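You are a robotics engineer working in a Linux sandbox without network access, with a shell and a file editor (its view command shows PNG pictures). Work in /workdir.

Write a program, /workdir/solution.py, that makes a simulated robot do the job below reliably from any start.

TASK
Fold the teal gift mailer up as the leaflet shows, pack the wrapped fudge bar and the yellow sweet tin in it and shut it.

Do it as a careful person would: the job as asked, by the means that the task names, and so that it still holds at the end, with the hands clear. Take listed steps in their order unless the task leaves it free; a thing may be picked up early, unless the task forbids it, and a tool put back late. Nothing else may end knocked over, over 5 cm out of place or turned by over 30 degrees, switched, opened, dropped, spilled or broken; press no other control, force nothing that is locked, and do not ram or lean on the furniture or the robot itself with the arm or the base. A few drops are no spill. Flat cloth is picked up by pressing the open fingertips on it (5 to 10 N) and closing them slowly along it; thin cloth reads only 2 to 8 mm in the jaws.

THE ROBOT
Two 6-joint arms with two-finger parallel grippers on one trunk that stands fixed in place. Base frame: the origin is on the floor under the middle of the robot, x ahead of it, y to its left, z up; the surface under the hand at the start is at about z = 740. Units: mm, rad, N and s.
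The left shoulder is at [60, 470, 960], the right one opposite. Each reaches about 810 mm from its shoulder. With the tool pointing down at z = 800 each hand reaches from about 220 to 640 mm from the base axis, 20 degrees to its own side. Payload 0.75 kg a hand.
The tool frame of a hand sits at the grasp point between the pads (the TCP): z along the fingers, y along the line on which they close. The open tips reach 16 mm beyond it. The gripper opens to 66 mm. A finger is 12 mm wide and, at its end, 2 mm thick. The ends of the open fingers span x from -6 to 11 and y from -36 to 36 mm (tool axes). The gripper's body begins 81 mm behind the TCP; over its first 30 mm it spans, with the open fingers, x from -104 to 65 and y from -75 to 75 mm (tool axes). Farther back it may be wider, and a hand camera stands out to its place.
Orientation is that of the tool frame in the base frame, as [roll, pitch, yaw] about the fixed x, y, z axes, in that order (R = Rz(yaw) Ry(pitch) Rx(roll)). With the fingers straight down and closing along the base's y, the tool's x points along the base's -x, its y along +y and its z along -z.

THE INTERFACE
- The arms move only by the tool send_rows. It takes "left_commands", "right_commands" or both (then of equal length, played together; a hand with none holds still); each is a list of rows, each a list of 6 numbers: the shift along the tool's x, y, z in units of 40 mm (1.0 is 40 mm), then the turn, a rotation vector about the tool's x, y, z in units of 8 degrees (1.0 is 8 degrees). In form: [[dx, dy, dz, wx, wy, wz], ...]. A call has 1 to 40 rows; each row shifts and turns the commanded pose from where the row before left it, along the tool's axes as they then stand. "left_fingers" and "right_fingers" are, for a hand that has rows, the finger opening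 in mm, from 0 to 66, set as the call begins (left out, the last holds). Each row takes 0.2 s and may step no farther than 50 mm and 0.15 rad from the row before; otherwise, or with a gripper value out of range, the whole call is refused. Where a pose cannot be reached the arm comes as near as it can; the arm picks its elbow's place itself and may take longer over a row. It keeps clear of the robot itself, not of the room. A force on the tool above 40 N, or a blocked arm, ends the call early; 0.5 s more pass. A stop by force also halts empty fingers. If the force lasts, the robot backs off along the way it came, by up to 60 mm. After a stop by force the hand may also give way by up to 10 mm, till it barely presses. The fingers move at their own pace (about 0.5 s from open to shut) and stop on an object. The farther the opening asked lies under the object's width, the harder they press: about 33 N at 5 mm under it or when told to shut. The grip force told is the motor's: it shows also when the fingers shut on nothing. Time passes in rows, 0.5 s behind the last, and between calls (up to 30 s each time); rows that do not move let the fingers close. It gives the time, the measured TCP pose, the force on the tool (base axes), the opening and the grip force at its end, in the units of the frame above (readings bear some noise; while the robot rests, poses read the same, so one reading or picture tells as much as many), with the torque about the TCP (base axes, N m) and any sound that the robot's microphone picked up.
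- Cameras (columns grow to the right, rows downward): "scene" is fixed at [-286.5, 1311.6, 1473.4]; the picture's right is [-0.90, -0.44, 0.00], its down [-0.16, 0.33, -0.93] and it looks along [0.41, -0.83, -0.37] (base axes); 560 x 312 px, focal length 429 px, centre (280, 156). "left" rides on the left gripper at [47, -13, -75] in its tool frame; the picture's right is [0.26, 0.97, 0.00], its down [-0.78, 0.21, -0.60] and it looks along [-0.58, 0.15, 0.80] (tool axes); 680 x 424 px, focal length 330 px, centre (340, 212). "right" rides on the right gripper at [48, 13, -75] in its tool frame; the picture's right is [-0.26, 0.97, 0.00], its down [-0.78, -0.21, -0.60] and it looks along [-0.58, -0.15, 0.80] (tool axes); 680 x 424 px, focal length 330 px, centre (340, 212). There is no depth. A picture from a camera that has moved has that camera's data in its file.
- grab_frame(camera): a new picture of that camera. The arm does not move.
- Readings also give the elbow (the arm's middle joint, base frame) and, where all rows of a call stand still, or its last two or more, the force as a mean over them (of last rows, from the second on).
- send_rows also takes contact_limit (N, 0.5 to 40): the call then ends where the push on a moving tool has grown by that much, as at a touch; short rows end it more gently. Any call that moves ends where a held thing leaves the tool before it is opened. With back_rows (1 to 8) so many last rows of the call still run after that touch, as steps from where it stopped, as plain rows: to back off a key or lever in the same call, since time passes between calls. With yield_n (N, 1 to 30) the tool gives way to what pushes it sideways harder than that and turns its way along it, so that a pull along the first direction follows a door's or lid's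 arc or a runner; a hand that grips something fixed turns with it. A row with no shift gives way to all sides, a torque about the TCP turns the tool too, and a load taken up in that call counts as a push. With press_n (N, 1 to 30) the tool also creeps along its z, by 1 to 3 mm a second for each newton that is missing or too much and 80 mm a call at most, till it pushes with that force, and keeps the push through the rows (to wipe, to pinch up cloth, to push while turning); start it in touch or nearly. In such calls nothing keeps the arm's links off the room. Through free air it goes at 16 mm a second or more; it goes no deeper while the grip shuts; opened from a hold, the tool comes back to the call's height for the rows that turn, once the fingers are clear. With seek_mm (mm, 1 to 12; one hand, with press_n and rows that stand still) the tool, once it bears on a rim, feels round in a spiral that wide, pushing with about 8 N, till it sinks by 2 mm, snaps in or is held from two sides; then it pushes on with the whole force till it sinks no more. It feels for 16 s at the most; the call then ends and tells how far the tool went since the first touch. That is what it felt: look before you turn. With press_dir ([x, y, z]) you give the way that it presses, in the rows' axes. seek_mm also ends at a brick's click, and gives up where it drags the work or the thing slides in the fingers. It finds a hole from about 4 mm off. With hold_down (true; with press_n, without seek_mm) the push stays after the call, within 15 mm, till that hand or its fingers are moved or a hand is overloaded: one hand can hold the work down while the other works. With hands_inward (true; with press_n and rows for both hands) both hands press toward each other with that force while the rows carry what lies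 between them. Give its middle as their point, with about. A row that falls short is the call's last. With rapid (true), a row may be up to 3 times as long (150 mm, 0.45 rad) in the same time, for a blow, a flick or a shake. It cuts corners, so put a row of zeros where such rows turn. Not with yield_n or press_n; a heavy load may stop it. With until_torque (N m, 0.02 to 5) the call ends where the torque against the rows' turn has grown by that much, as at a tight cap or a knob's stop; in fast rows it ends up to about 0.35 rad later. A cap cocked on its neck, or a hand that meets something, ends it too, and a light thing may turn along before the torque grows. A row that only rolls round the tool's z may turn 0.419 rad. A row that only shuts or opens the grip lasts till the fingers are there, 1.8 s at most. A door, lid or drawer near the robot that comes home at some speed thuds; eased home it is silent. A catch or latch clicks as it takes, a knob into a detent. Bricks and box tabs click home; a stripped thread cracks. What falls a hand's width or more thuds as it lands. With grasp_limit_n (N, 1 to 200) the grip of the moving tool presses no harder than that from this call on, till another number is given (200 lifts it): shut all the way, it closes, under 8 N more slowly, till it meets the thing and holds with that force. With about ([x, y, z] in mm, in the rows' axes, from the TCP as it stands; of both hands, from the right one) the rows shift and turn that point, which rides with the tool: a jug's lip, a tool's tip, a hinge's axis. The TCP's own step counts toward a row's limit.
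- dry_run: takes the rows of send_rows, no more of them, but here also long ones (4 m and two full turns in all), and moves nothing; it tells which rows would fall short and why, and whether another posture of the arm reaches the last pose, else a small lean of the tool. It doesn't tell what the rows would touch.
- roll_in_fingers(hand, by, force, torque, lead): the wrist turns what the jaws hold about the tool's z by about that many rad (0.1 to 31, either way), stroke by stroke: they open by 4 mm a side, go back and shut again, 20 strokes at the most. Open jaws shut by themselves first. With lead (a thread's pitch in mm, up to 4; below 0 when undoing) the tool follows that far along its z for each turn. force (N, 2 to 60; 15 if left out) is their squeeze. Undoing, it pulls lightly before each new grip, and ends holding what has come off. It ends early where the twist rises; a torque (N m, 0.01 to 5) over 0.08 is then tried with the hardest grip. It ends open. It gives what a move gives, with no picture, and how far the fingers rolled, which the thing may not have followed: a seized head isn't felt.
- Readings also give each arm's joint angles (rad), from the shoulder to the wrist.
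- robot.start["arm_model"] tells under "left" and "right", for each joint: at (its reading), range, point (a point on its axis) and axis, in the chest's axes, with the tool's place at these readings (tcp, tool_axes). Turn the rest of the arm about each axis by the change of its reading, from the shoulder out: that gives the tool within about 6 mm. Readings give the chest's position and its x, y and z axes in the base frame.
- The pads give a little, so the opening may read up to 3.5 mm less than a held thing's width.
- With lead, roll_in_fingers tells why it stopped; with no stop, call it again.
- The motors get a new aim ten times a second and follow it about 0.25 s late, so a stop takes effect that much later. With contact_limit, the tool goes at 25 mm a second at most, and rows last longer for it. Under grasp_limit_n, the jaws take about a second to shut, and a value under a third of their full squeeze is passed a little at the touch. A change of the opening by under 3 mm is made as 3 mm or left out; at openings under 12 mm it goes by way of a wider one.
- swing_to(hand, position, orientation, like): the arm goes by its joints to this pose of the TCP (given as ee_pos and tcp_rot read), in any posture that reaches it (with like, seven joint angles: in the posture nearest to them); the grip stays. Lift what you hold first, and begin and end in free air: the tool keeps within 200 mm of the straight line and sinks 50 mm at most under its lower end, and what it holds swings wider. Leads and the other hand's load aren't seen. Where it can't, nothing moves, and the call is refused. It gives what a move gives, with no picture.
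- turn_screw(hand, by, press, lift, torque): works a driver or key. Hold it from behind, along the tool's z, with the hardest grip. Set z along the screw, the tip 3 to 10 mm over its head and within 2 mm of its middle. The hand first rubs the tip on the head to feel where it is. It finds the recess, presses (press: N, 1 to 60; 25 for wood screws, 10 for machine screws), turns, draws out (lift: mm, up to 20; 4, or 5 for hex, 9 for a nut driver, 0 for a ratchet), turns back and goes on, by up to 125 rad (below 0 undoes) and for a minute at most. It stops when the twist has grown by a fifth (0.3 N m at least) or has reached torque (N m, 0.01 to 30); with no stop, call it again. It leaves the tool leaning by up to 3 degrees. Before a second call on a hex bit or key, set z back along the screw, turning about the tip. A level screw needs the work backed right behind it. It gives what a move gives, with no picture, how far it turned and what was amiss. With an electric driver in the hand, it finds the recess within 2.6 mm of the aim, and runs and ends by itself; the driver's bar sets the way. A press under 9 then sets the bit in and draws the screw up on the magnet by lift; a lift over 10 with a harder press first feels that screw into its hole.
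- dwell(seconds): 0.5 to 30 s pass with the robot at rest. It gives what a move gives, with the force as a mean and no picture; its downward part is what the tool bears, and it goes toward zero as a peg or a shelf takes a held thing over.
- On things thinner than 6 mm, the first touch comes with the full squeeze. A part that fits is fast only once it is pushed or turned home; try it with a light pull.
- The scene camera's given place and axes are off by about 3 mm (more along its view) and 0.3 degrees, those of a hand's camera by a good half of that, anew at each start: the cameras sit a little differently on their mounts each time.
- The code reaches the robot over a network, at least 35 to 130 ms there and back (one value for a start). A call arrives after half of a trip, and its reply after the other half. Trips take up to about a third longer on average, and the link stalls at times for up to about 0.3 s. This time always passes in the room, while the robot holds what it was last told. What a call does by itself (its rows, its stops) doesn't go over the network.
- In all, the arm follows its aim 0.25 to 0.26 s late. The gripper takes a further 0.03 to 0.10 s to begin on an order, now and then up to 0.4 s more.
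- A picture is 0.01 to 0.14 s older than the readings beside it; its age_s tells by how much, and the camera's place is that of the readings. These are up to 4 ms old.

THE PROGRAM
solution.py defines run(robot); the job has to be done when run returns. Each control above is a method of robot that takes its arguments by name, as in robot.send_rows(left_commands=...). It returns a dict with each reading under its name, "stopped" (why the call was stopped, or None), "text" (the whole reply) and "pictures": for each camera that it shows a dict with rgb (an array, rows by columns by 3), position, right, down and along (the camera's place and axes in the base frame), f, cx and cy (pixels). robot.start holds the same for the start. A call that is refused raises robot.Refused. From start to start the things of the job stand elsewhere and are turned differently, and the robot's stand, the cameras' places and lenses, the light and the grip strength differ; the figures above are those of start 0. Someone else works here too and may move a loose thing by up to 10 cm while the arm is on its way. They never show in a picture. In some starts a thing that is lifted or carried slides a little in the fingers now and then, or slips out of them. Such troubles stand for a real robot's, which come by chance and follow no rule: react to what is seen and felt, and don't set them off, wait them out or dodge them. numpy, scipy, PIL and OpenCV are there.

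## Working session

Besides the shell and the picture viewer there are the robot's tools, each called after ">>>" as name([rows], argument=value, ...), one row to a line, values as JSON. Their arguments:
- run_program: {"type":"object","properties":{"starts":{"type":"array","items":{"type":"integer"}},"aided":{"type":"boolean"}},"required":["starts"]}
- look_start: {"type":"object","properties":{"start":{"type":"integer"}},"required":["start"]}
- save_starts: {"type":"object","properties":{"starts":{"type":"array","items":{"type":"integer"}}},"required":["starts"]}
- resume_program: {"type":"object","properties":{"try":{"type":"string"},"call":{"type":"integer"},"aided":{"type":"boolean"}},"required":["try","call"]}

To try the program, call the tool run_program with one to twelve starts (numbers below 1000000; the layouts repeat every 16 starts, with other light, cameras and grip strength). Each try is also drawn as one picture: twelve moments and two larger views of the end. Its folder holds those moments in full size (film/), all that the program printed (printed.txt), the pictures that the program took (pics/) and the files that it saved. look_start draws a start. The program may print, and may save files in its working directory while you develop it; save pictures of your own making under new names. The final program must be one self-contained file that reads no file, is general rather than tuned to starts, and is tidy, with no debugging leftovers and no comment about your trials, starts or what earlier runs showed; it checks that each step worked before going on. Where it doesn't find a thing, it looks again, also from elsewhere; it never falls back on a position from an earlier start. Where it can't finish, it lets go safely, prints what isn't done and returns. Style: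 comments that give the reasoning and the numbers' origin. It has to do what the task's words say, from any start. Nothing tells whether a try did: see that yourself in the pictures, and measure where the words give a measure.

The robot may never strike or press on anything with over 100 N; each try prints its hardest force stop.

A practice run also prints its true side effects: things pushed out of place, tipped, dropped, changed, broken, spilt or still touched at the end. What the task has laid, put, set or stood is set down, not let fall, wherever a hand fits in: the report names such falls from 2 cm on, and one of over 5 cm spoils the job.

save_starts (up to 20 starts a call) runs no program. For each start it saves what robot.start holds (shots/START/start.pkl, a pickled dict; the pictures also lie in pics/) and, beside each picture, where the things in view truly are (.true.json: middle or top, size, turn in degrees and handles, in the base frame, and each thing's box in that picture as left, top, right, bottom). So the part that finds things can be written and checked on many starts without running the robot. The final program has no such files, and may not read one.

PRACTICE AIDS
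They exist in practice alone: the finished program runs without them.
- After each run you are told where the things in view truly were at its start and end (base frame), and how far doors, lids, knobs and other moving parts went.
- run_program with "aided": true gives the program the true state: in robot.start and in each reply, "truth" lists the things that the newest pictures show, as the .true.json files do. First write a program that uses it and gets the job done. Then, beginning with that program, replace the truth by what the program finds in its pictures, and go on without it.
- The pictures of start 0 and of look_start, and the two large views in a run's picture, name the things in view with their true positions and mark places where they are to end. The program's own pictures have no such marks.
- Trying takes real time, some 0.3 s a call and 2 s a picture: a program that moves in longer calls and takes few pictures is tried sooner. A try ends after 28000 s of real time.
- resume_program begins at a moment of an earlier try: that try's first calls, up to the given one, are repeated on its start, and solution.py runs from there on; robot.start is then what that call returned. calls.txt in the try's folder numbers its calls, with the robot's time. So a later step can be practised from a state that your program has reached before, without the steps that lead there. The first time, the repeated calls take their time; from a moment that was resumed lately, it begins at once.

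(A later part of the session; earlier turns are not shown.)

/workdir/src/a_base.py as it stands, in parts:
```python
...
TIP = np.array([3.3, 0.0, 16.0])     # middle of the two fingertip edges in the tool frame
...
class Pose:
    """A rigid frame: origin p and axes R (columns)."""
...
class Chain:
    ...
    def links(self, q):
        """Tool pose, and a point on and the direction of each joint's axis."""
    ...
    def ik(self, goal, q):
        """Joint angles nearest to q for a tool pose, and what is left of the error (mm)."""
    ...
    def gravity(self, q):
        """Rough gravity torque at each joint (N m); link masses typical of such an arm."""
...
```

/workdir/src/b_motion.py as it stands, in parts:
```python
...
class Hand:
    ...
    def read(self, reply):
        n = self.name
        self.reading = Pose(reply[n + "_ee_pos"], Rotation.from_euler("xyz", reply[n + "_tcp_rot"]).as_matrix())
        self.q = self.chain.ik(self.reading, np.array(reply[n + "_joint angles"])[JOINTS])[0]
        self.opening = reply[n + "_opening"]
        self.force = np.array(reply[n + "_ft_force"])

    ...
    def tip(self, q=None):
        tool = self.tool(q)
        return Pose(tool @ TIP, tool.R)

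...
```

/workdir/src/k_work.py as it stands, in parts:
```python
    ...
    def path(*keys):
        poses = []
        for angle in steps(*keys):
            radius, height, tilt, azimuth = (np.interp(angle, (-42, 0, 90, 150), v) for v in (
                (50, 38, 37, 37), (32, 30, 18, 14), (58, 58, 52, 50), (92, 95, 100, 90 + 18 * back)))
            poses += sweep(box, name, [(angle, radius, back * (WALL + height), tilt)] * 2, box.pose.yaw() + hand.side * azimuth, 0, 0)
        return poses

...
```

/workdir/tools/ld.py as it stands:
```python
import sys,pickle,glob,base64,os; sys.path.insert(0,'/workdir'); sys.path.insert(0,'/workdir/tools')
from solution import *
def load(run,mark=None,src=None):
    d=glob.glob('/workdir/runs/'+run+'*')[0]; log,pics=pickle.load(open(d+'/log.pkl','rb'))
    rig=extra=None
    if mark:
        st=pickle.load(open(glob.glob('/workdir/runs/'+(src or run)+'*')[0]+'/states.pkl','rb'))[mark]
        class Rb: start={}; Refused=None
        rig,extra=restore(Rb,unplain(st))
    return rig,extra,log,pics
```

```bash
cd /workdir && cat src/l_close.py src/m_job.py src/dev.py; cat m.sh build.py exp/all.py
```

```text
# ---------------------------------------------------------------- packing and shutting

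def across(hand, box, pitch, tilt):
    """Tool axes with the jaws across the lid's crease, pitched to the front and tilted to the hand's own side."""
    return box.pose.R @ ry(-pitch) @ rz(90 * hand.side) @ DOWN @ ry(tilt)


def from_side(hand, box, name, radius, along, tilt=90, off=-CARD / 2):
    """Fingers astride the lid or the tuck flap, reaching in from the hand's side."""
    pitch = box.angles["back"] - 90 + box.angles["lid"] + (box.angles["tuck"] if name == "tuck" else 0)
    return Pose(box.on(name, radius, hand.side * along, off), across(hand, box, pitch, tilt))


def backed(pose, distance):
    return pose.moved(-pose.R[:, 2] * distance)


def open_lid(rig, hand, box, goal=-65):
    def pose(angle):
        return from_side(hand, box.folded({"lid": angle}), "lid", 80, 62, 75)

    travel(rig, {hand: backed(pose(0), 85)}, {hand: 50})
    rig.move({hand: pose(0)}, 100, free=True)
    rig.move({hand: [pose(a) for a in steps(0, goal)]}, 80, {hand: 10}, rest=1)
    say(rig, 'bent', box.pose, rig.hands)
    rest = pose(0.6 * goal + 4)
    rig.move({hand: [pose(a) for a in steps(goal, 0.6 * goal + 4)] + [backed(rest, 85)]}, 90, {hand: 50})
    say(rig, 'off', box.pose, rig.hands)


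def pack(rig, name, edge, y, lean, gap, along=0):
    hand, width, grip = rig.left, THINGS[name][1], Pose((-along, 0, 6), DOWN)
    box = rig.box
    if not pick(rig, name, grip):
        return
    goal = box.pose @ Pose((edge, y, CARD + gap), ry(-lean)) @ Pose((np.sign(lean) * width / 2, 0, 0), rz(-90)) @ grip
    over = goal.moved(UP * 76 - box.pose.R[:, 0] * 10)
    rig.move({hand: [hand.goal().moved(UP * 76), over]}, 120, free=True)
    rig.place({hand: goal.moved(UP * 66)}, 80)
    say(rig, 'over %.1f' % hand.opening, box.pose, [hand])
    if not holding(hand, name):
        return release(rig, hand, 66)
    rig.move({hand: goal}, 50, rest=1)
    say(rig, 'in', box.pose, [hand])
    things(rig, box)
    loose = goal.moved(-box.pose.R[:, 0] * np.sign(lean) * 2)
    rig.move({hand: loose}, 20, {hand: width + 8}, rest=2, grasp_limit_n=200)
    rig.move({hand: [loose.moved(UP * 30 - box.pose.R[:, 0] * lean / 4), loose.moved(UP * 100 - box.pose.R[:, 0] * 15)]}, 60)
    say(rig, 'out', box.pose, [hand])
    things(rig, box)
    rig.things[name] = goal @ grip.inv()


def fold_tuck(rig, hand, box, goal=145):
    def pose(tuck):
        return from_side(hand, box.folded({"tuck": tuck}), "tuck", 36, 52, 78)

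    tuck = box.angles["tuck"]
    travel(rig, {hand: backed(pose(tuck), 95)}, {hand: 50})
    rig.place({hand: pose(tuck)}, 100, within=2)
    rig.grip({hand: 0}, 3)
    say(rig, 'pinched %.1f' % hand.opening, box.pose, [hand])
    keys = [tuck, 50, 90, 120, goal]
    for a, b in zip(keys, keys[1:]):
        rig.move({hand: [pose(k) for k in steps(a, b)]}, 100)
        say(rig, str(b), box.pose, [hand])
    rest = 0.6 * goal - 4
    rig.move({hand: [pose(a) for a in steps(goal, rest)]}, 120)
    rig.move({hand: [pose(rest), backed(pose(rest), 95)]}, 80, {hand: 30})
    say(rig, 'off', box.pose, [hand])


def at_wing(hand, box, out, ahead=34.4):
    """Open jaws at the lid's side edge, the front fingertip so far outside the wing's crease and ahead of the lid."""
    return from_side(hand, box, "lid", 58, 76.7 + out, 75, 33 - ahead)


def take_lid(rig, hand, box):
    travel(rig, {hand: at_wing(hand, box, 68)}, {hand: 66})
    rig.place({hand: at_wing(hand, box, -25)}, 100, within=2)
    rig.grip({hand: 0}, 4)
    say(rig, 'lid held %.1f' % hand.opening, box.pose, [hand])
    rig.move({hand: [at_wing(hand, box.folded({"lid": a}), -25) for a in steps(box.angles["lid"], 2)]}, 60, rest=1)
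    hand.holds = hand.goal()
    say(rig, 'upright', box.pose, [hand])


def drop_lid(rig, hands, box):
    rig.grip({h: 66 for h in hands}, 2)
    rig.move({h: at_wing(h, box, 68) for h in hands}, 100)
    for hand in hands:
        hand.holds = None
    say(rig, 'dropped', box.pose, hands)


def fold_wing(rig, hand, box, opening=0):
    travel(rig, {hand: at_wing(hand, box, 68, -22)}, {hand: 66})
    rig.place({hand: at_wing(hand, box, 36, -22)}, 80, within=2)
    for a, b in (-15, 30), (30, 60), (60, 95), (95, 125):
        rig.move({hand: [at_wing(hand, box, 39 * cosd(t), 39 * sind(t) + 3) for t in steps(a, b)]}, 60)
        say(rig, str(b), box.pose, [hand])
    rig.move({hand: at_wing(hand, box, -25)}, 30, {hand: opening}, rest=4)
    hand.holds = hand.goal()
    say(rig, 'pinched %.1f' % hand.opening, box.pose, [hand])


def shut(rig, hand, box):
    holder = rig.other(hand)

    def axes(lid, pitch):
        return across(hand, box, pitch, np.interp(lid, (0, 55), (40, 0))) @ rz(180)

    def astride(lid, tuck, on_tuck=33, on_lid=38):
        m = box.folded({"lid": lid, "tuck": tuck})
        front, back = m.on("tuck", on_tuck, hand.side * 15), m.on("lid", 103.5 - on_lid, hand.side * 15)
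        span = box.pose.R.T @ (back - front)
        return Pose((front + back) / 2, axes(lid, np.degrees(np.arctan2(span[2], span[0])))), np.linalg.norm(span)

    def on_lid(lid, radius, pitch, opening=66):
        return finger_at(box.folded({"lid": lid}).on("lid", radius, hand.side * 15), axes(lid, pitch), hand.side, opening)

    hold = Pose(box.pose @ (0, holder.side * 86, 67), across(holder, box, 0, 55))
    lid = box.angles["lid"]
    keys = [(lid - 8, 90, -40), (0, 88, -38), (17, 82, -35), (35, 66, -18)]
    travel(rig, {holder: hold.moved(UP * 40), hand: backed(on_lid(*keys[0]), 70)}, {holder: 0, hand: 66})
    press(rig, {holder: hold}, 16)
    rig.place({hand: on_lid(*keys[0])}, 80, within=2)
    for a, b in zip(keys, keys[1:]):
        rig.move({hand: [on_lid(*k) for k in np.linspace(a, b, 4)]}, 50)
        say(rig, str(b), box.pose, [hand])
    pose, opening = astride(37, 114)
    rig.move({hand: pose}, 60, {hand: opening}, rest=2)
    say(rig, 'astride', box.pose, [hand])
    for a, b in (37, 55), (55, 63), (63, 72), (72, 77):
        rig.move({hand: [astride(t, 114, *np.array([np.interp(t, (63, 77), v) for v in ((33, 20), (38, 46))]))[0] for t in steps(a, b)]}, 50, rest=1)
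        say(rig, str(b), box.pose, [hand])
    keys = [(77, 58, 12), (79, 62, -3), (84, 66, -8), (90, 66, -10)]
    for a, b in zip(keys, keys[1:]):
        rig.move({hand: [on_lid(*k, 48) for k in np.linspace(a, b, 4)[1:]]}, 50, {hand: 48}, rest=1)
        say(rig, str(b), box.pose, [hand])
    rig.move({hand: hand.loaded(on_lid(91, 66, -10, 48), -UP * 10)}, 30, rest=2)
    say(rig, 'pressed', box.pose, [hand])
    let_go(rig, [hand], 30)
    say(rig, 'off', box.pose, [hand])
    home = Pose(box.folded({"lid": 90}).on("lid", 92, 0), axes(90, 0))
    rig.move({hand: home.moved(UP * 40)}, fingers={hand: 0})
    rig.move({hand: [home, hand.loaded(home, -UP * 14)]}, 30, rest=2)
    say(rig, 'home', box.pose, [hand])
    let_go(rig, [hand], 70)
    let_go(rig, [holder], 70)
    say(rig, 'shut', box.pose, [hand])


# ---------------------------------------------------------------- the job

def until(rig, what, action, hand, expected, good, tries=3):
    """Do a step and look at its outcome with a hand's camera, till the panels' angles are good."""
    for _ in range(tries):
        note('==', what)
        action()
        if good(inspect(rig, hand, expected)):
            mark(rig, what)
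            return
    raise Failed(what + " did not work")


def to_site(rig):
    left, right = rig.hands
    inspect(rig, right)
    slide(rig, flat(410, -40, rig.box.pose.yaw()), {right: (30, 0)}, 15)
    site = flat(420, -30, 75)
    for _ in range(6):
        inspect(rig, right)
        shift, turn = site.gap(rig.box.pose)
        if shift < 15 and turn < 0.1:
            return
        slide(rig, site, {left: (90, 110), right: (-90, -110)})
    raise Failed("the blank could not be turned")


def hold_at(rig, hand, goal):
    """Hold the mailer by its front wall and carry it to a goal."""
    other = rig.other(hand)
    if not hand.holds:
        if other.holds:
            drop_front(rig, other)
        inspect(rig, hand)
        take_front(rig, hand, rig.box)
    travel(rig, {other: parked(other)})
    carry_box(rig, hand, rig.box, goal)
    inspect(rig, other)


def fold_side(rig, hand):
    outer, top, inner = ((name, hand.side) for name in ("outer", "top", "inner"))
    until(rig, "raising the %s wall" % hand.name, lambda: raise_side(rig, hand, rig.box), hand,
          {outer: 50, top: 3, inner: 3}, lambda a: a[outer] > 35)
    if hand is rig.right:
        hold_at(rig, rig.left, flat(390, 0, 0))

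    def roll():
        roll_side(rig, hand, rig.box)
        lock_side(rig, hand, rig.box)
        press_top(rig, hand, rig.box.folded({outer: 90, top: 90, inner: 90}))

    until(rig, "locking the %s wall" % hand.name, roll, hand, {outer: 90, top: 85, inner: 95, "front": 89, "back": 88},
          lambda a: a[outer] > 84 and a[top] + a[inner] > 160)


def job(rig, first=0):
    left, right = rig.hands

    def ears(hand):
        for wall in ("front", "back"):
            ear = (wall + " ear", hand.side)
            until(rig, "folding the %s %s" % (hand.name, ear[0]), lambda: fold_ear(rig, hand, rig.box, wall), hand,
                  {ear: 80}, lambda a: a[ear] > 70)

    def packing(name, *how):
        for _ in range(5):
            pack(rig, name, *how)
            inspect(rig, left)
            if on_floor(rig.box, find_thing(rig, name)):
                return
        raise Failed("the %s could not be packed" % name)

    def wings():
        fold_wing(rig, left, rig.box)
        drop_lid(rig, [right], rig.box)
        inspect(rig, right, {("wing", 1): 172})
        fold_wing(rig, right, rig.box)
        drop_lid(rig, [left, right], rig.box)

    def opened():
        drop_front(rig, right)
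        inspect(rig, left)

    stages = [
        lambda: clear_table(rig),
        lambda: to_site(rig),
        lambda: until(rig, "bending the tuck flap", lambda: curl(rig, left, rig.box, "tuck", 54.3, 0), left, {"tuck": 15}, lambda a: a["tuck"] > 9),
        lambda: until(rig, "raising the back wall", lambda: raise_back(rig, rig.box), right, {"back": 55, "lid": 2}, lambda a: a["back"] > 35),
        lambda: until(rig, "bending the front wall", lambda: curl(rig, right, rig.box, "front", 52, 0, 27), right, {"front": 12}, lambda a: a["front"] > 7),
        lambda: until(rig, "creasing the back wall", lambda: crease_back(rig, rig.box), right, {"back": 80, "lid": 2}, lambda a: a["back"] > 65),
        lambda: until(rig, "raising the front wall", lambda: raise_front(rig, rig.box), right, {"front": 84}, lambda a: a["front"] > 72),
        lambda: hold_at(rig, right, flat(405, -20, 0)),
        lambda: ears(left),
        lambda: hold_at(rig, left, flat(408, 92, 0)),
        lambda: ears(right),
        lambda: until(rig, "standing the back wall", lambda: stand_back(rig, right, rig.box), right, {"back": 84, "lid": 2}, lambda a: a["back"] > 78),
        lambda: fold_side(rig, right),
        lambda: hold_at(rig, right, flat(400, -20, 0)),
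        lambda: fold_side(rig, left),
        lambda: hold_at(rig, right, flat(368, 95, -6)),
        lambda: until(rig, "opening the lid", lambda: open_lid(rig, left, rig.box), left, {"lid": -27}, lambda a: a["lid"] < -20),
        opened,
        lambda: packing("tin", 4, -24, 20, 1),
        lambda: packing("fudge", -4, 11, -9, 4, 11),
        lambda: (inspect(rig, right), until(rig, "taking the lid", lambda: take_lid(rig, right, rig.box), left, {"lid": -2}, lambda a: a["lid"] > -10, 1)),
        lambda: until(rig, "folding the tuck flap", lambda: fold_tuck(rig, left, rig.box), left, {"tuck": 75}, lambda a: a["tuck"] > 60),
        lambda: until(rig, "folding the wings", wings, left, {("wing", 1): 103, ("wing", -1): 91, "lid": -10}, lambda a: a["wing", -1] > 75, 1),
        lambda: until(rig, "shutting the lid", lambda: shut(rig, left, rig.box), left, {"lid": 91, "tuck": 88}, lambda a: a["lid"] > 87, 1)]
    if not first:
        rig.box = Mailer(survey(rig))
        gauge(rig, rig.box.pose)
    for i in range(first, len(stages)):
        mark(rig, str(i), first=i)
        stages[i]()
    travel(rig, {hand: parked(hand) for hand in rig.hands})


# ======== development harness
import pickle, copy, os
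MOCK = False
CHEAT = True
LOG = []
def note(*a): LOG.append(' '.join(str(x) for x in a))
np.set_printoptions(suppress=True, linewidth=200, precision=1)
SHORT = {'front wall':'FW','back wall':'BW','lid':'LID','tuck flap':'TF','outer wall':'O','wall top':'T','inner wall':'I','front ear':'FE','back ear':'BE','lid wing':'W'}
ORDER = 'FW BW LID TF lO lT lI lFE lBE lW rO rT rI rFE rBE rW'.split()
class Spy:
    """counts calls, keeps the state after each for resuming, logs the truth"""
    def __init__(s, robot, n=0):
        s.robot, s.start, s.Refused, s.n, s.states, s.rig, s.truth, s.log, s.pics = robot, robot.start, robot.Refused, n, {}, None, robot.start.get('truth'), [], []
    def __getattr__(s, name):
        f = getattr(s.robot, name)
        def call(**k):
            r = f(**k); s.n += 1
            if r.get('truth'): s.truth = r['truth']
            if r.get('stopped'): note('   STOP', s.n, r['stopped'][:150])
            for line in r['text'].splitlines():
                if any(w in line for w in ('sound', 'heard', 'short', 'click', 'thud', 'micro')): note('   ', s.n, line[:200])
            s.log.append((s.n, name, dict({a: b for a, b in r.items() if a not in ('pictures', 'text')}, cmd={h.name: (h.command.p, h.command.R, h.aim.copy(), h.way.copy(), h.sag.copy()) for h in s.rig.hands})))
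            return r
        return call
def angles(truth):
    out = {}
    for t in truth or []:
        if 'now' in t:
            n = t['name'].replace('teal gift mailer ', ''); p = ''
            if n.startswith(('left', 'right')): p, n = n[0], n.split(' ', 1)[1]
            out[p + SHORT[n]] = t['now']
    return out
def true_box(truth):
    m = [t for t in truth or [] if t['name'] == 'teal gift mailer']
    return m[0] if m else None
def say(rig, tag='', box=None, hands=()):
    s = rig.robot; a = angles(s.truth); m = true_box(s.truth)
    line = '%d %s' % (s.n, tag)
    for h in hands: line += ' %s%s e%s' % (h.name[0], (box.inv() @ h.tip().p).round().astype(int), (box.R.T @ h.error()).round().astype(int))
    seen = s.__dict__.setdefault('seen', {}); new = [k for k in ORDER if k in a and abs(a[k] - seen.get(k, 0)) > 1]; seen.update({k: a[k] for k in new})
    line += ' | ' + ' '.join('%s %.0f' % (k, a[k]) for k in new)
    if m: line += ' | %d,%d,%d' % (m['centre'][0], m['centre'][1], m['yaw'] + 90) + (' tilt %s' % m['tilt'] if m['tilt'] else '')
    note(line)
KEYS = {'FW':'front','BW':'back','LID':'lid','TF':'tuck'}
for _p,_s in (('l',1),('r',-1)):
    for _k,_n in (('O','outer'),('T','top'),('I','inner'),('FE','front ear'),('BE','back ear'),('W','wing')): KEYS[_p+_k]=(_n,_s)
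ALONG = {'front ear':-84,'back ear':84,'wing':166}
def short(n):
    n = n.replace('teal gift mailer ', ''); p = ''
    if n.startswith(('left', 'right')): p, n = n[0], n.split(' ', 1)[1]
    return p + SHORT[n]
def true_mailer(truth, last):
    """the true mailer in the true base frame"""
    m = last.folded({KEYS[k]: v for k, v in angles(truth).items()}); m.pose = flat(0,0,0); A=[];B=[]
    known = {KEYS[k] for k in angles(truth)} | {'floor'}
    for t in truth:
        if t['name']=='teal gift mailer': A.append((0,0)); B.append(t['centre'][:2]); yaw=t['yaw']+90
        elif 'pivot' in t:
            n=KEYS[short(t['name'])]; p=PANELS[n][0]; ok=True
            while p: ok&=p in known; p=PANELS[p][0]
            if ok: A.append(m.on(n,0,ALONG.get(n[0],0),-CARD/2)[:2]); B.append(t['pivot'][:2])
    if len(A)<3: return None
    A,B=np.array(A,float),np.array(B,float); a,b=A-A.mean(0),B-B.mean(0)
    yaw=np.degrees(np.arctan2((a[:,0]*b[:,1]-a[:,1]*b[:,0]).sum(),(a*b).sum()))
    m.pose=flat(*(B.mean(0)-rz(yaw)[:2,:2]@A.mean(0)),yaw); return m
def gauge(rig, pose):
    m = not MOCK and rig.robot.truth and true_mailer(rig.robot.truth, Mailer(pose))
    rig.right.gauge = pose @ m.pose.inv() if m else Pose((0,0,0), np.eye(3))
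    note('gauge', rig.right.gauge.p.round(1), round(rig.right.gauge.yaw(), 1))
def cheat(rig, box):
    rig.box = box
    if MOCK: return box
    m = true_mailer(rig.robot.truth, box)
    if m is None: note('no truth'); return box
    m.pose = rig.right.gauge @ m.pose; rig.box = m; return m
def true_thing(rig, word):
    if MOCK: return flat(*({'fudge':(255,295,-90),'tin':(335,310,-90)} if STATE else {'fudge':(305,221,-18),'tin':(497,180,-5)})[word])
    for log in rig.robot.log[::-1]+[(0,0,rig.robot.start)]:
        for t in log[2].get('truth') or []:
            if word in t['name']: return rig.right.gauge @ flat(*t['centre'][:2], t['yaw'])
def mark(rig, name, **extra):
    s = rig.robot
    s.states[name] = copy.deepcopy(dict(n=s.n, hands=[{k: (dict(v.__dict__) if isinstance(v, (Pose, Chain)) else v) for k, v in h.__dict__.items()} for h in rig.hands], extra=dict(extra, box=rig.box, things=rig.things)))
    note('mark', name, s.n)
def plain(x):
    if isinstance(x, Pose): return {'__pose__': (x.p, x.R)}
    if isinstance(x, Hand): return x.name
    if isinstance(x, Mailer): return {'__mailer__': (plain(x.pose), x.angles)}
    if isinstance(x, dict): return {k: plain(v) for k, v in x.items()}
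    if isinstance(x, (list, tuple)): return type(x)(plain(v) for v in x)
    return x
def unplain(x):
    if isinstance(x, dict) and '__mailer__' in x: return Mailer(unplain(x['__mailer__'][0]), x['__mailer__'][1])
    if isinstance(x, dict): return Pose(*x['__pose__']) if '__pose__' in x else {k: unplain(v) for k, v in x.items()}
    if isinstance(x, (list, tuple)): return type(x)(unplain(v) for v in x)
    return x
def restore(robot, st):
    rig = Rig.__new__(Rig); rig.robot = Spy(robot, st['n']); hs = []
    for d in st['hands']:
        h = Hand.__new__(Hand)
        for k, v in d.items():
            if k == 'chain': c = Chain.__new__(Chain); c.__dict__.update(v); v = c
            elif isinstance(v, dict) and set(v) == {'p', 'R'}: v = Pose(v['p'], v['R'])
            setattr(h, k, v)
        hs.append(h)
    rig.left, rig.right = rig.hands = tuple(hs); rig.reply = robot.start; extra = dict(st['extra']); rig.box = extra.pop('box', None); rig.things = extra.pop('things', {})
    return rig, extra
def run(robot):
    import traceback, base64
    if STATE: rig, extra = restore(robot, unplain(pickle.loads(base64.b64decode(STATE))))
    else: rig, extra = Rig(Spy(robot)), {}
    rig.robot.rig = rig
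    try: experiment(rig, **extra)
    except Failed as e: note('FAILED', e, [(f.name, f.lineno) for f in traceback.extract_tb(e.__traceback__)][-5:]); print(LOG[-1])
    except Exception: note(traceback.format_exc()[-1500:]); print(LOG[-1][-300:])
    open('log.txt', 'w').write('\n'.join(LOG) + '\n')
    pickle.dump(plain(SIGHTS), open('sights.pkl', 'wb'))
    pickle.dump(plain(rig.robot.states), open('states.pkl', 'wb'))
    pickle.dump((rig.robot.log, rig.robot.pics), open('log.pkl', 'wb'))
def dwell(rig, s):
    if not MOCK: rig.take(rig.robot.dwell(seconds=s))
def things(rig, box):
    if MOCK: return
    for t in rig.robot.truth or []:
        if 'fudge' in t['name'] or 'tin' in t['name']:
            p = box.pose.inv() @ rig.right.gauge @ Pose(t['centre'], rz(t['yaw'])); note('     ', t['name'][-3:], p.p.round(), round(p.yaw()), t.get('tilt'))
SIGHTS = []
def keep(v):
    if not hasattr(v, 'kept'): v.kept = dict(png=cv2.imencode('.png', v.pic['rgb'])[1], lens={k: v.pic[k] for k in ('f','cx','cy')}, camera=(v.camera.p, v.camera.R), hidden=cv2.imencode('.png', v.hidden)[1])
    return v.kept
def seen(rig, views, guesses, spread, x, wrong, sure):
    if MOCK: return guesses[0], 0
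    m = rig.robot.truth and true_mailer(rig.robot.truth, mailer_of(x)); t = None
    names = ['x','y','yaw'] + [{v: k for k, v in KEYS.items()}[n] for n in HINGES]
    if m:
        m.pose = rig.right.gauge @ m.pose; t = state_of(m)
    SIGHTS.append(dict(n=rig.robot.n, views=[keep(v) for v in views], guesses=guesses, spread=spread, x=x, truth=t, known=list(angles(rig.robot.truth))))
    note(rig.robot.n, 'seen', len(views), '%.3f' % wrong, ' '.join('%s %.0f' % (names[k], x[k]) + ('(%+.0f)' % (x[k]-t[k]) if m and (k < 3 or names[k] in SIGHTS[-1]['known']) else '') + ('?' if sure[k] > 5 else '') for k in range(19) if k < 3 or spread[k] > 5 or (m and abs(x[k]-t[k]) > 4)))
    return (t, 0) if CHEAT and m else (x, wrong)
def noted(rig, view, found):
    if MOCK: return
    SIGHTS.append(dict(n=rig.robot.n, views=[keep(view)], found=found, true={w: true_thing(rig, w) for w in THINGS} if rig.robot.truth else None))
    for k, p in found.items():
        t = rig.robot.truth and true_thing(rig, k)
        note(rig.robot.n, 'spot', k, p.p[:2].round(), round(p.yaw()), *([(p.p - t.p)[:2].round(1), round((p.yaw() - t.yaw() + 90) % 180 - 90)] if t else []))
    if not found: note(rig.robot.n, 'spot none')
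#!/bin/bash
cd /workdir; ./build.py "$@" && python3 tools/mock.py ${ST:-13} 2>&1 | grep -a -o '!!.*\|.*Err.*\|.*Fail.*\|mock.*\|  File.*' | cut -c1-250 | awk '{k=$0; sub(/call [0-9]+/,"",k); if(k!=p) print; p=k}' | tail -30
#!/usr/bin/env python3
"""build.py exp.py [run mark]: solution.py = library + harness + experiment"""
import sys,glob,pickle,base64
src=''.join(open(f).read() for f in sorted(glob.glob('/workdir/src/[a-z]_*.py')))
state=''
if len(sys.argv)>2:
    d=glob.glob('/workdir/runs/'+sys.argv[2]+'*')[0]
    st=pickle.load(open(d+'/states.pkl','rb'))[sys.argv[3]]; state=base64.b64encode(pickle.dumps(st)).decode(); print('resume',d.split('/')[-1],st['n'])
open('/workdir/solution.py','w').write(src+open('/workdir/src/dev.py').read()+'STATE=%r\n'%state+open(sys.argv[1]).read())
compile(open('/workdir/solution.py').read(),'s','exec')
def experiment(rig, first=0):
    job(rig, first)
    dwell(rig, 10); say(rig, 'end'); print('done', {k: round(v) for k, v in angles(rig.robot.truth).items()})
```

```bash
cd /workdir && cat tools/lag.py tools/lq.py; cat tools/mock.py; ls runs | tail -8
```

```text
import sys; sys.path.insert(0,'/workdir/tools')
from ld import *
def data(run,name):
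    rig,extra,log,pics=load(run,sys.argv[2] if len(sys.argv)>2 else '0'); h=getattr(rig,name); rows=[]; lastaim=None; lastq=None
    for n,nm,r in log:
        if nm!='send_rows': continue
        p,R,aim,way,sag=r['cmd'][name]; h.read(r)
        qc=h.chain.ik(Pose(p,R),h.q)[0]
        if lastaim is not None and np.abs(aim-lastaim).max()>1e-4 and np.linalg.norm(h.force)<16 and h.tip().p[2]>748:
            rows.append((n,(qc-h.q)*1000,way.copy(),h.chain.gravity(h.q),(aim-lastaim)*1000,(h.q-aim)*1000,np.linalg.norm(h.tip().p-h.tip(aim).p)))
        lastaim=aim
    return rows
if __name__=='__main__':
  for name in ('left','right'):
    rows=data(sys.argv[1],name); L=np.array([r[1] for r in rows]); W=np.array([r[2] for r in rows]); G=np.array([r[3] for r in rows]); D=np.array([r[4] for r in rows])
    print(name,len(rows),'tip err pct',np.percentile([r[6] for r in rows],[25,50,75,90]).round(1))
    for j in range(6):
        ok=np.abs(D[:,j])>30
        A=np.c_[np.ones(ok.sum()),G[ok,j],W[ok,j]]; c=np.linalg.lstsq(A,L[ok,j],rcond=None)[0]; res=L[ok,j]-A@c
        print('  ',j,ok.sum(),c.round(1),'res',res.std().round(1),'load',G[:,j].mean().round(1),'err',np.array([r[5][j] for r in rows]).std().round(1))
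import sys,pickle,glob; sys.path.insert(0,'/workdir')
from solution import *
d=glob.glob('/workdir/runs/'+sys.argv[1]+'*')[0]; h={'l':'left','r':'right'}[sys.argv[2]]; a,b=int(sys.argv[3]),int(sys.argv[4])
log,pics=pickle.load(open(d+'/log.pkl','rb'))
np.set_printoptions(precision=2)
for n,name,r in log:
    if a<=n<=b and name!='grab_frame':
        p,R,aim,way,sag=r['cmd'][h]; q=np.array(r[h+'_joint angles'])[JOINTS]
        print(n,'q',q,'q-aim',((q-aim)*1000).round().astype(int),'sag',(sag*1000).round().astype(int),'cmd-pos',(p-r[h+'_ee_pos']).round().astype(int),'F',np.array(r[h+'_ft_force']).round().astype(int),{k:round(v) for k,v in angles(r.get('truth')).items() if k in sys.argv[5:]})
"""kinematic dry run of solution.py: reach, joint limits, clearance of hands from table, platform and each other"""
import sys,pickle,json,os,io,contextlib; sys.path.insert(0,'/workdir')
import numpy as np, solution as S
from solution import *
from scipy.spatial import cKDTree
def boxpts(x,y,z,st=8):
    g=np.stack(np.meshgrid(*[np.linspace(a,b,max(2,int((b-a)/st)+1)) for a,b in (x,y,z)],indexing='ij'),-1)
    m=np.ones(g.shape[:3],bool); m[1:-1,1:-1,1:-1]=False; return g[m]
def hand_points(side,opening):
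    P={}
    f=[]
    for sg in (1,-1):
        c=finger_corners(sg,opening).reshape(3,4,3)
        for a,b in ((0,1),(1,2)):
            for u in np.linspace(0,1,12):
                q=c[a]*(1-u)+c[b]*u
                for v in np.linspace(0,1,5):
                    for w in (0,.5,1): f.append((q[0]*(1-v)+q[2]*v)*(1-w)+(q[1]*(1-v)+q[3]*v)*w)
    P['fingers']=np.array(f)
    P['rail']=np.vstack([boxpts((-30,22),(-75,75),(-112,-81)),boxpts((-25,25),(-opening/2-27,opening/2+27),(-85,-66)),boxpts((-30,25),(-35,35),(-180,-112))])
    P['d405']=np.vstack([boxpts((-104,-58),(-22,22),(-135,-84)),boxpts((-60,-30),(-15,15),(-135,-105))])
    P['cam']=np.vstack([boxpts((42,65),(-side*13-12,-side*13+12),(-98,-74)),boxpts((20,45),(-side*13-4,-side*13+4),(-96,-86))])
    P['wrist']=boxpts((-25,25),(-25,25),(-235,-180))
    return P
class Mock:
    Refused=Exception
    def __init__(s,start):
        s.start=start; s.ch={h:Chain(start,h) for h in ('left','right')}; s.q={h:s.ch[h].at.copy() for h in s.ch}; s.cmd={h:s.ch[h].tool for h in s.ch}; s.op={h:66 for h in s.ch}; s.t=0; s.n=0; s.hands=None; s.trace=[]
    def reply(s):
        r=dict(stopped=None,text='',t=s.t)
        for h in s.ch:
            T=s.ch[h].fk(s.q[h]); r.update({h+'_ee_pos':T.p,h+'_tcp_rot':Rotation.from_matrix(T.R).as_euler('xyz'),h+'_joint angles':np.insert(s.q[h],2,0),h+'_opening':s.op[h],h+'_ft_force':[0,0,0],h+'_grip_force':0})
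        return r
    def send_rows(s,**k):
        s.n+=1; cnt=max(len(k.get(h+'_commands',[])) for h in s.ch); warn={}
        for i in range(cnt):
            pts={}; body={}
            for h in s.ch:
                s.op[h]=k.get(h+'_fingers',s.op[h])
                if h+'_commands' in k:
                    r=np.array(k[h+'_commands'][i]); s.cmd[h]=s.cmd[h]@Pose(r[:3]*40,rot(r[3:]*np.radians(8))); q,e=s.ch[h].ik(s.cmd[h],s.q[h])
                    if e>2: warn[h+' short']=round(e)
                    if np.abs(q-s.q[h]).max()>.45: warn[h+' jump']=round(np.abs(q-s.q[h]).max(),2)
                    if abs(q[4])<.15: warn[h+' singular']=round(q[4],2)
                    if q[2]<.2: warn[h+' stretched']=round(q[2],2)
                    s.q[h]=q
                H=getattr(s.hands,h) if s.hands else None
                T=H.tool(s.q[h]) if H else s.ch[h].fk(s.q[h]); P=hand_points(1 if h=='left' else -1,s.op[h]); L=s.ch[h].links(s.q[h])[1]
                W={a:T@b for a,b in P.items()}; W['fore']=(np.linspace(L[2],L[4],20)[:,None]+np.vstack([np.eye(3),-np.eye(3)])*25).reshape(-1,3)
                for a,p in W.items():
                    if a!='fingers' and p[:,2].min()<TABLE+8: warn[h+' '+a+' table']=min(warn.get(h+' '+a+' table',99),round(p[:,2].min()-TABLE))
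                    d=np.maximum(p[:,0]-190,np.maximum(p[:,2]-855,770-p[:,2])).min()
                    if d<10: warn[h+' '+a+' platform']=min(warn.get(h+' '+a+' platform',99),round(d))
                    for nm,d in (('sill',np.maximum.reduce([680-p[:,0],225-p[:,1],p[:,2]-885]).min()),('wall',(745-p[:,0]).min()),('leaflet',np.maximum.reduce([(400+.6*(p[:,2]-740)-p[:,0])*.86,p[:,1]+305,p[:,2]-1030]).min())):
                        if d<10: warn[h+' '+a+' '+nm]=min(warn.get(h+' '+a+' '+nm,99),round(d))
                body[h]=np.vstack([v for a,v in W.items() if a!='fingers'])
                pts[h]=np.vstack(list(W.values()))
            if s.hands and s.hands.box and os.environ.get('BOX'):
                for h in s.ch:
                    if h+'_commands' not in k: continue
                    for n in PANELS:
                        o=PANELS[n][3]; loc=s.hands.box.frame(n).inv()@body[h]; near=loc[(np.abs(loc[:,2]-1.4)<12)&(loc[:,:2]>o.min(0)[:2]-12).all(1)&(loc[:,:2]<o.max(0)[:2]+12).all(1)]
                        for p in near:
                            d=np.hypot(max(0,-cv2.pointPolygonTest(o[:,:2].astype('f4'),(float(p[0]),float(p[1])),True)),p[2]-1.4)
                            if d<12: warn[h,n]=min(warn.get((h,n),99),round(d))
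            d=cKDTree(pts['left']).query(pts['right'],distance_upper_bound=40)[0].min()
            if d<15: warn['hands']=min(warn.get('hands',99),round(d))
            s.t+=.2
        s.t+=.55
        if warn: print('   !! call',s.n,warn)
        return s.reply()
    def grab_frame(s,camera):
        s.n+=1; pic=dict(s.start['pictures'][camera])
        if camera!='scene':
            h=getattr(s.hands,camera); c=s.ch[camera].fk(s.q[camera])@h.mount0; pic.update(position=c.p,right=c.R[:,0],down=c.R[:,1],along=c.R[:,2])
        return dict(stopped=None,text='',pictures={camera:pic})
def main(n):
    st=pickle.load(open(f'/workdir/shots/{n}/start.pkl','rb')); m=Mock(st)
    t=[t for t in json.load(open(f'/workdir/shots/{n}/pics/000_scene.true.json'))['things'] if t['name']=='teal gift mailer'][0]
    S.survey=lambda rig: flat(*t['centre'][:2],t['yaw']+90)
    S.locate_flat=lambda rig,hand,guess: (rig.look(hand),guess)[1]
    T={w:[flat(*t['centre'][:2],t['yaw']) for t in json.load(open(f'/workdir/shots/{n}/pics/000_scene.true.json'))['things'] if w in t['name']][0] for w in THINGS}
    def spot(rig,hand):
        rig.things.update({**T,**rig.things}); return {k:Pose(v.p,rz((v.yaw()+90)%180-90)) for k,v in rig.things.items()}
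    S.spot_things=spot; S.holding=lambda h,n: True; S.fit_mailer=lambda v,g,s: (0,g[0],np.eye(19))
    S.MOCK=True; S.Hand.loaded=lambda s,tip,*a,**k: tip
    if S.STATE:
        import base64; rig,extra=restore(m,unplain(pickle.loads(base64.b64decode(S.STATE)))); m.n=rig.robot.n
        for h in rig.hands: m.q[h.name]=h.aim.copy(); m.cmd[h.name]=h.command=h.chain.fk(h.aim); m.op[h.name]=h.opening; h.q=h.aim.copy()
    else: rig,extra=Rig(Spy(m)),{}
    for h in rig.hands: h.sag*=0;h.sag_load*=0;h.friction*=0;h.friction_load*=0
    m.hands=rig; rig.robot.rig=rig
    S.say=lambda rig,tag='',*a,**k: print(rig.robot.n,tag,end='; ')
    S.note=lambda *a: print(*a)
    S.experiment(rig,**extra); print('\nmock time %.0f s, %d calls'%(m.t,m.n))
if __name__=='__main__': main(int(sys.argv[1]))
045_start13
046_start13
047_start13
048_start13
049_start13
050_start0
050_start10
050_start13
```

```bash
cd /workdir && cat > tools/corr.py <<'E'
import sys; sys.path.insert(0,'/workdir/tools')
from ld import *
np.set_printoptions(precision=0,suppress=True,linewidth=220)
for run in sys.argv[1:]:
  rig,extra,log,pics=load(run,'0')
  for name in ('left','right'):
    h=getattr(rig,name); prev=None
    for n,nm,r in log:
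        if nm!='send_rows': continue
        p,R,aim,way,sag=r['cmd'][name]; h.read(r)
        qc=h.chain.ik(Pose(p,R),h.q)[0]
        if prev is not None and np.abs(aim-prev[0]).max()<2e-4 and np.abs(qc-prev[2]).max()>1e-3 and np.linalg.norm(h.force)<18:
            print(run[-3:],name[0],n,'e',(prev[0]-prev[1])*1000,'L',(prev[2]-prev[1])*1000,'dc',(qc-prev[2])*1000,'dq',(h.q-prev[1])*1000,'%.1f->%.1f'%(np.linalg.norm(h.tip(prev[1]).p-h.tip(aim).p),np.linalg.norm(h.tip().p-h.tip(aim).p)))
        prev=(aim,h.q.copy(),qc)
E
python3 tools/corr.py 050_start10 050_start0 | cut -c1-220
```

```text
t10 l 3 e [-1.  7. 12.  6.  1. -2.] L [  4. -13.   8.   3.  -1.   3.] dc [-1.  6.  9.  5.  1. -2.] dq [-0. -3. 16.  2. -5. -1.] 6.5->2.3
t10 l 39 e [ 1.  4. -7.  1.  5.  4.] L [-3. -9.  9.  3. -1.  7.] dc [ 1.  3. -5.  0.  4.  4.] dq [-1.  0. -1. -0. -1.  9.] 1.2->1.1
t10 l 42 e [ 3.  1. -2.  0. -1.  5.] L [ 7. 11.  9.  4. -3.  2.] dc [  5.   1. -12.   1.  -1.  14.] dq [ 5.  1. -0. -3. -2. 19.] 1.3->0.9
t10 l 43 e [ -2.  -0.  -2.   3.   1. -14.] L [ 7. 10. -2.  8. -3. -3.] dc [ -2.  -0.  -1.   3.   0. -11.] dq [ 1.  3. -6.  4.  6. -9.] 0.9->1.2
t10 l 53 e [ 5. -5. 10. -3. -8. -0.] L [  2.   2.  19.   2. -12.   3.] dc [ 4. -4.  8. -2. -6. -0.] dq [ -0.   2.   9.  -2. -14.   0.] 2.2->3.9
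t10 l 56 e [ 5. -1. -3.  1.  1.  8.] L [ 5.  2. 15.  3. -9. 11.] dc [ 14. -11. -15.   3.   3.   6.] dq [13.  0. -1. -2. -1. 13.] 2.9->4.0
t10 l 57 e [-9. -1. -1.  3.  3. -6.] L [ 6. -9.  0.  8. -4.  3.] dc [-17. -17.  -1.   5.   4. -15.] dq [-7. -3.  1.  6.  2. -4.] 4.0->1.4
t10 l 58 e [-1.  2. -2. -3.  1. -2.] L [ -4. -23.  -1.   8.  -2.  -8.] dc [-1. 28. -2. -9.  1. -2.] dq [ -2.   3.  -4.  -1.   5. -11.] 1.4->0.4
t10 l 59 e [ 1. -1.  2. -3. -4.  9.] L [-2.  2.  1. -0. -7.  1.] dc [ 1. -1.  2. -2. -4.  7.] dq [-0.  0.  0. -7. -8.  8.] 0.4->2.0
t10 l 80 e [ 5. -1.  4.  4. -3. -5.] L [  3.   5.   8.   9. -11.  -8.] dc [ 14. -12.   9.   3.  -2.  -4.] dq [ 10.   0.   7.   5. -10. -10.] 3.3->2.7
t10 l 81 e [-5. -1. -3. -1.  7.  5.] L [ 7. -7. 10.  7. -3. -3.] dc [-14. -17. -17.  -5.  10.  14.] dq [-3.  0. -6. -1. 14.  9.] 2.7->1.4
t10 l 111 e [ -3.   3.  -5.  13.  10. -13.] L [ -8. -12.  10.  13.  -2. -15.] dc [ -3.   2.  -4.  11.   8. -11.] dq [ -4.  -0.   1.  14.   4. -15.] 1.0->0.9
t10 l 115 e [ 5. -1. 11. -6. -7.  5.] L [  2.   3.  20.  -1. -16.  -1.] dc [ 14. -21.   9. -11.  -6.  14.] dq [ 11.   1.  19. -10. -19.   6.] 3.4->4.3
t10 l 116 e [-6. -2. -8.  4. 12. -1.] L [  5. -19.  10.  -2.  -2.   7.] dc [-15.  -9. -20.   9.  13.  -8.] dq [-4. -5. -5.  3. 17.  6.] 4.3->2.2
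t10 l 117 e [-3.  2. -3.  1. -5. -7.] L [ -7. -24.  -5.   4.  -6.  -6.] dc [-2. 29. -2.  1. -8. -9.] dq [ -2.   1. -11.   4.  -3.  -6.] 2.2->3.6
t10 l 124 e [ -4.   1.  -6.  14.   9. -12.] L [-11. -11.  10.  16.  -2. -20.] dc [ -4.   1.  -4.  11.   8. -10.] dq [ -6.   0.  -0.  13.   6. -15.] 1.2->1.7
t10 l 131 e [ 7. -5.  6. -5. -7. -3.] L [  3.   5.  -5.  -2.  -9. -10.] dc [ 15. -30.  17. -10.  -5.  -3.] dq [ 19.  -3.  -1. -11. -11.   1.] 3.2->5.5
t10 r 66 e [ -7.  -5.   1.  12.  -1. -12.] L [ 6.  6.  8. -2. -5. -7.] dc [-6. -4.  1.  9. -1. -9.] dq [ 1.  0.  2. -2. -1. -0.] 1.5->1.6
t10 r 70 e [ 2.  9. -8. -8.  0.  9.] L [-1.  7.  6.  3. -3. -2.] dc [  9.   7. -18. -12.   0.  17.] dq [  1.   7. -11. -16.   7.  14.] 2.6->1.5
t10 r 75 e [-6. -3.  2. -7. -2. -0.] L [ -4. -17.  11.  -4. -10.  -8.] dc [-5. -2.  2. -6. -1. -0.] dq [-6. -5.  7. -5. -8. -8.] 3.9->0.9
t10 r 87 e [-4. -4. 10. 12. -6. -7.] L [  0. -17.  14.   4.  -5.   4.] dc [-3. -3.  8. 10. -5. -6.] dq [ 0. -7. 12.  7. -3.  2.] 2.0->1.8
t10 r 92 e [ 6.  0.  5. -6. -6.  9.] L [  1.   5.  14.   3. -17.  -7.] dc [ 15.   0.   8. -11.  -5.  17.] dq [ 15.   0.  12.  -3. -16.   3.] 2.8->4.5
t10 r 93 e [-9. -0. -7. -3. 10.  6.] L [ 1.  5. 10. -5. -5.  7.] dc [-18.  -2. -18.  -2.  12.   4.] dq [-13.   1.  -1.   1.   9.   3.] 4.5->3.4
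t10 r 94 e [ 4. -1. -7. -4.  1.  3.] L [-4.  3. -7. -8. -2.  9.] dc [ 13. -11.  -5.  -4.   1.   2.] dq [ 5. -0. -7. -2.  4.  5.] 3.4->1.1
t10 r 100 e [-2.  2.  4. 12.  3. -2.] L [  2. -15.  10.   3.  -1.   4.] dc [-2.  2.  3. 10.  2. -2.] dq [-1. -2.  5. 11.  3. -2.] 3.2->1.9
rt0 l 3 e [-1. 20.  3.  1.  1.  0.] L [-6. -1. -2. -2. -2. -5.] dc [-1. 16.  2.  1.  0.  0.] dq [-2. -0.  3.  2. -4.  0.] 7.6->6.7
rt0 l 40 e [-3.  8.  0. -1. -7.  7.] L [-3. -9. 11. -8. -8. 11.] dc [-3.  6.  0. -1. -6.  6.] dq [-2. -0.  2.  0. -9.  1.] 3.4->2.9
rt0 l 43 e [-0. -1.  4. -1. -0.  1.] L [-3. 10. 16. -8. -6. 10.] dc [-0. -8.  4. -1. -0.  2.] dq [ 0. -0.  4. -3. -0.  5.] 1.9->0.3
rt0 l 44 e [-0. -0.  0.  3.  0. -3.] L [-3.  2. 15. -6. -6.  7.] dc [-0. -0.  0.  2.  0. -3.] dq [-1.  0.  8.  7. -5. -3.] 0.3->3.0
rt0 l 52 e [ 2. -8. 11. -1. -0.  3.] L [-1.  2. 15. -6. -3. 11.] dc [ 1. -7.  9. -1. -0.  2.] dq [ 0. -0. 15. -1. -4.  0.] 2.7->5.6
rt0 l 55 e [ 1.  3. -4. -1. -1. -2.] L [-1.  6. 10. -6. -4.  8.] dc [  3.   3. -17.  -1.  -1. -11.] dq [-0.  5. -7.  0.  2. -1.] 1.3->0.5
rt0 l 56 e [ 1. -2.  3. -1. -3. -1.] L [ 2.  4. -1. -7. -7. -2.] dc [ 1. -2.  2. -0. -3. -1.] dq [ 0.  3. -4. -4. -2. -4.] 0.5->1.7
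rt0 r 63 e [-12.  -3.  -5.  18.   4. -13.] L [ -3.   7.   1.   9.  -1. -10.] dc [-10.  -2.  -4.  15.   3. -11.] dq [-5.  1. -1. 14.  1. -4.] 2.7->3.2
rt0 r 67 e [ 6.  1.  7. -0. -4.  2.] L [  3.  10.  10.   4.  -7. -11.] dc [15.  1.  5. -2. -3. 12.] dq [17.  3.  5. -2. -6.  8.] 4.3->5.0
rt0 r 68 e [-11.  -2.   2.   2.   2.  -6.] L [ 1.  8. 10.  5. -4. -7.] dc [-19. -26.   2.   3.   5. -15.] dq [-15.  -0.   1.  11.  11. -22.] 5.0->2.0
rt0 r 73 e [ -9.  10. -13.   7.  10. -16.] L [-13.  -2.  -4.   6.  -2. -18.] dc [ -7.   8. -11.   6.   8. -13.] dq [-10.  -1.  -3.   6.   9. -18.] 3.3->3.0
```

```bash
cd /workdir && cat > tools/lag2.py <<'E'
import sys; sys.path.insert(0,'/workdir/tools')
from ld import *
np.set_printoptions(precision=1,suppress=True,linewidth=220)
S=[]
for run in sys.argv[1:]:
  rig,extra,log,pics=load(run,'0')
  for name in ('left','right'):
    h=getattr(rig,name); prev=None; seq=[]
    for n,nm,r in log:
        if nm!='send_rows': continue
        p,R,aim,way,sag=r['cmd'][name]; h.read(r)
        qc=h.chain.ik(Pose(p,R),h.q)[0]
        if prev is not None and np.abs(aim-prev).max()>.02 and np.linalg.norm(h.force)<16 and h.tip().p[2]>748:
            t,pts,ax=h.chain.links(h.q); J=np.cross(ax,t@TIP-pts).T
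            seq.append((qc-h.q,way.copy(),h.chain.gravity(h.q),J,np.abs(aim-prev).max()))
        prev=aim
    S.append((h,seq))
def score(rule,gain,fs=1):
    out=[]
    for h,seq in S:
        s=np.zeros(6)
        for i,(L,way,load,J,big) in enumerate(seq):
            F=fs*(h.friction+h.friction_load*abs(load)); e=L-(s+h.sag_load*load+way*F)
            if i>3: out.append(np.linalg.norm(J@e))
            if rule==0: s=s+gain*np.clip(e,-.02,.02)
            else:
                lead=way*F+np.clip(e,-.02,.02); s=s+gain*(lead-np.clip(lead,-F,F))
    return np.percentile(out,[50,75,90,97]),len(out)
for rule in (0,1):
  for fs in (.5,.7,.85,1):
    for g in (.15,.3,.6,1): print(rule,fs,g,*score(rule,g,fs))
for h,seq in S:
    L,W,G=(np.array([s[k] for s in seq]) for k in range(3)); o=[]
    for j in range(6):
        A=np.c_[np.ones(len(L)),G[:,j],W[:,j]]; c=np.linalg.lstsq(A,L[:,j]*1000,rcond=None)[0]; o.append(np.r_[c,(L[:,j]*1000-A@c).std()])
    print(h.name,len(L),*o)
E
python3 tools/lag2.py 050_start10 050_start0 050_start13| cut -c1-220
```

```text
Traceback (most recent call last):
  File "/workdir/tools/lag2.py", line 6, in <module>
    rig,extra,log,pics=load(run,'0')
                       ~~~~^^^^^^^^^
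  File "/workdir/tools/ld.py", line 7, in load
    st=pickle.load(open(glob.glob('/workdir/runs/'+(src or run)+'*')[0]+'/states.pkl','rb'))[mark]
       ~~~~~~~~~~~~~~~~~~~~~~~~~~~~~~~~~~~~~~~~~~~~~~~~~~~~~~~~~~~~~~~~~~~~~~~~~~~~~~~~~~~~~^^^^^^
KeyError: '0'
```

```bash
cd /workdir && python3 tools/lag2.py 050_start10 050_start0 | cut -c1-260
```

```text
0 0.5 0.15 [3.8 5.3 7.2 9. ] 73
0 0.5 0.3 [3.5 5.7 7.1 8. ] 73
0 0.5 0.6 [3.7 6.1 7.6 8.7] 73
0 0.5 1 [ 4.1  6.3  8.3 10.7] 73
0 0.7 0.15 [3.4 4.9 5.8 7.6] 73
0 0.7 0.3 [2.9 4.3 5.5 6.2] 73
0 0.7 0.6 [3.2 4.7 5.9 6.7] 73
0 0.7 1 [3.5 4.9 6.1 8.2] 73
0 0.85 0.15 [3.  4.5 5.6 6.7] 73
0 0.85 0.3 [2.6 4.2 4.4 5.2] 73
0 0.85 0.6 [2.9 4.  4.8 5.5] 73
0 0.85 1 [3.  4.3 5.5 7. ] 73
0 1 0.15 [2.8 4.4 5.9 6.6] 73
0 1 0.3 [2.5 3.4 4.9 5.7] 73
0 1 0.6 [2.6 3.4 4.7 5.9] 73
0 1 1 [2.9 3.9 5.2 6.9] 73
1 0.5 0.15 [4.1 5.5 8.  9.7] 73
1 0.5 0.3 [3.8 5.5 7.4 8.9] 73
1 0.5 0.6 [3.8 6.4 8.2 9.4] 73
1 0.5 1 [ 4.5  7.6  9.2 11.6] 73
1 0.7 0.15 [4.  5.5 7.  9.1] 73
1 0.7 0.3 [3.1 4.5 5.9 7.2] 73
1 0.7 0.6 [3.1 4.8 6.4 7.1] 73
1 0.7 1 [3.7 5.9 7.9 8.6] 73
1 0.85 0.15 [4.4 5.8 6.8 8.6] 73
1 0.85 0.3 [3.1 4.3 5.4 6.4] 73
1 0.85 0.6 [2.7 4.4 5.  5.7] 73
1 0.85 1 [3.2 4.9 6.2 7. ] 73
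1 1 0.15 [4.9 6.2 7.8 8.5] 73
1 1 0.3 [3.2 4.5 6.1 6.8] 73
1 1 0.6 [2.7 3.7 4.6 5.5] 73
1 1 1 [3.  4.2 5.2 6.7] 73
left 36 [1.6 0.  3.8 3.1] [28.1 -4.7 13.   5.3] [-2.   2.2  6.8  8.2] [ 5.6 -3.8  0.6  6.7] [-5.5  1.4  1.6  4.6] [ -2.  -89.6   4.2   6.2]
right 24 [0.6 0.  2.5 3.1] [17.5 -3.3 11.4  4.4] [3.8 0.1 6.  6.2] [ 3.5 -1.   3.3  7.8] [-3.8 -6.1  3.1  4.3] [  -3.7 -150.3    7.     7.3]
left 14 [-0.2  0.   2.7  3.1] [32.3 -5.5 13.3  5.6] [-21.6   9.7   0.6  21.3] [ 3.1 12.6 10.4  4.5] [ -4.6 -26.7   0.5   9.5] [   4.2 -254.9    6.1    9.3]
right 15 [-0.3  0.   3.7  4.5] [20.8 -3.5 12.1  4. ] [ 5.9 -1.1  4.6  5.4] [0.6 7.6 2.2 6.2] [-4.1 -3.9 -0.1  3.7] [-4.4  6.6  3.1  5.1]
```

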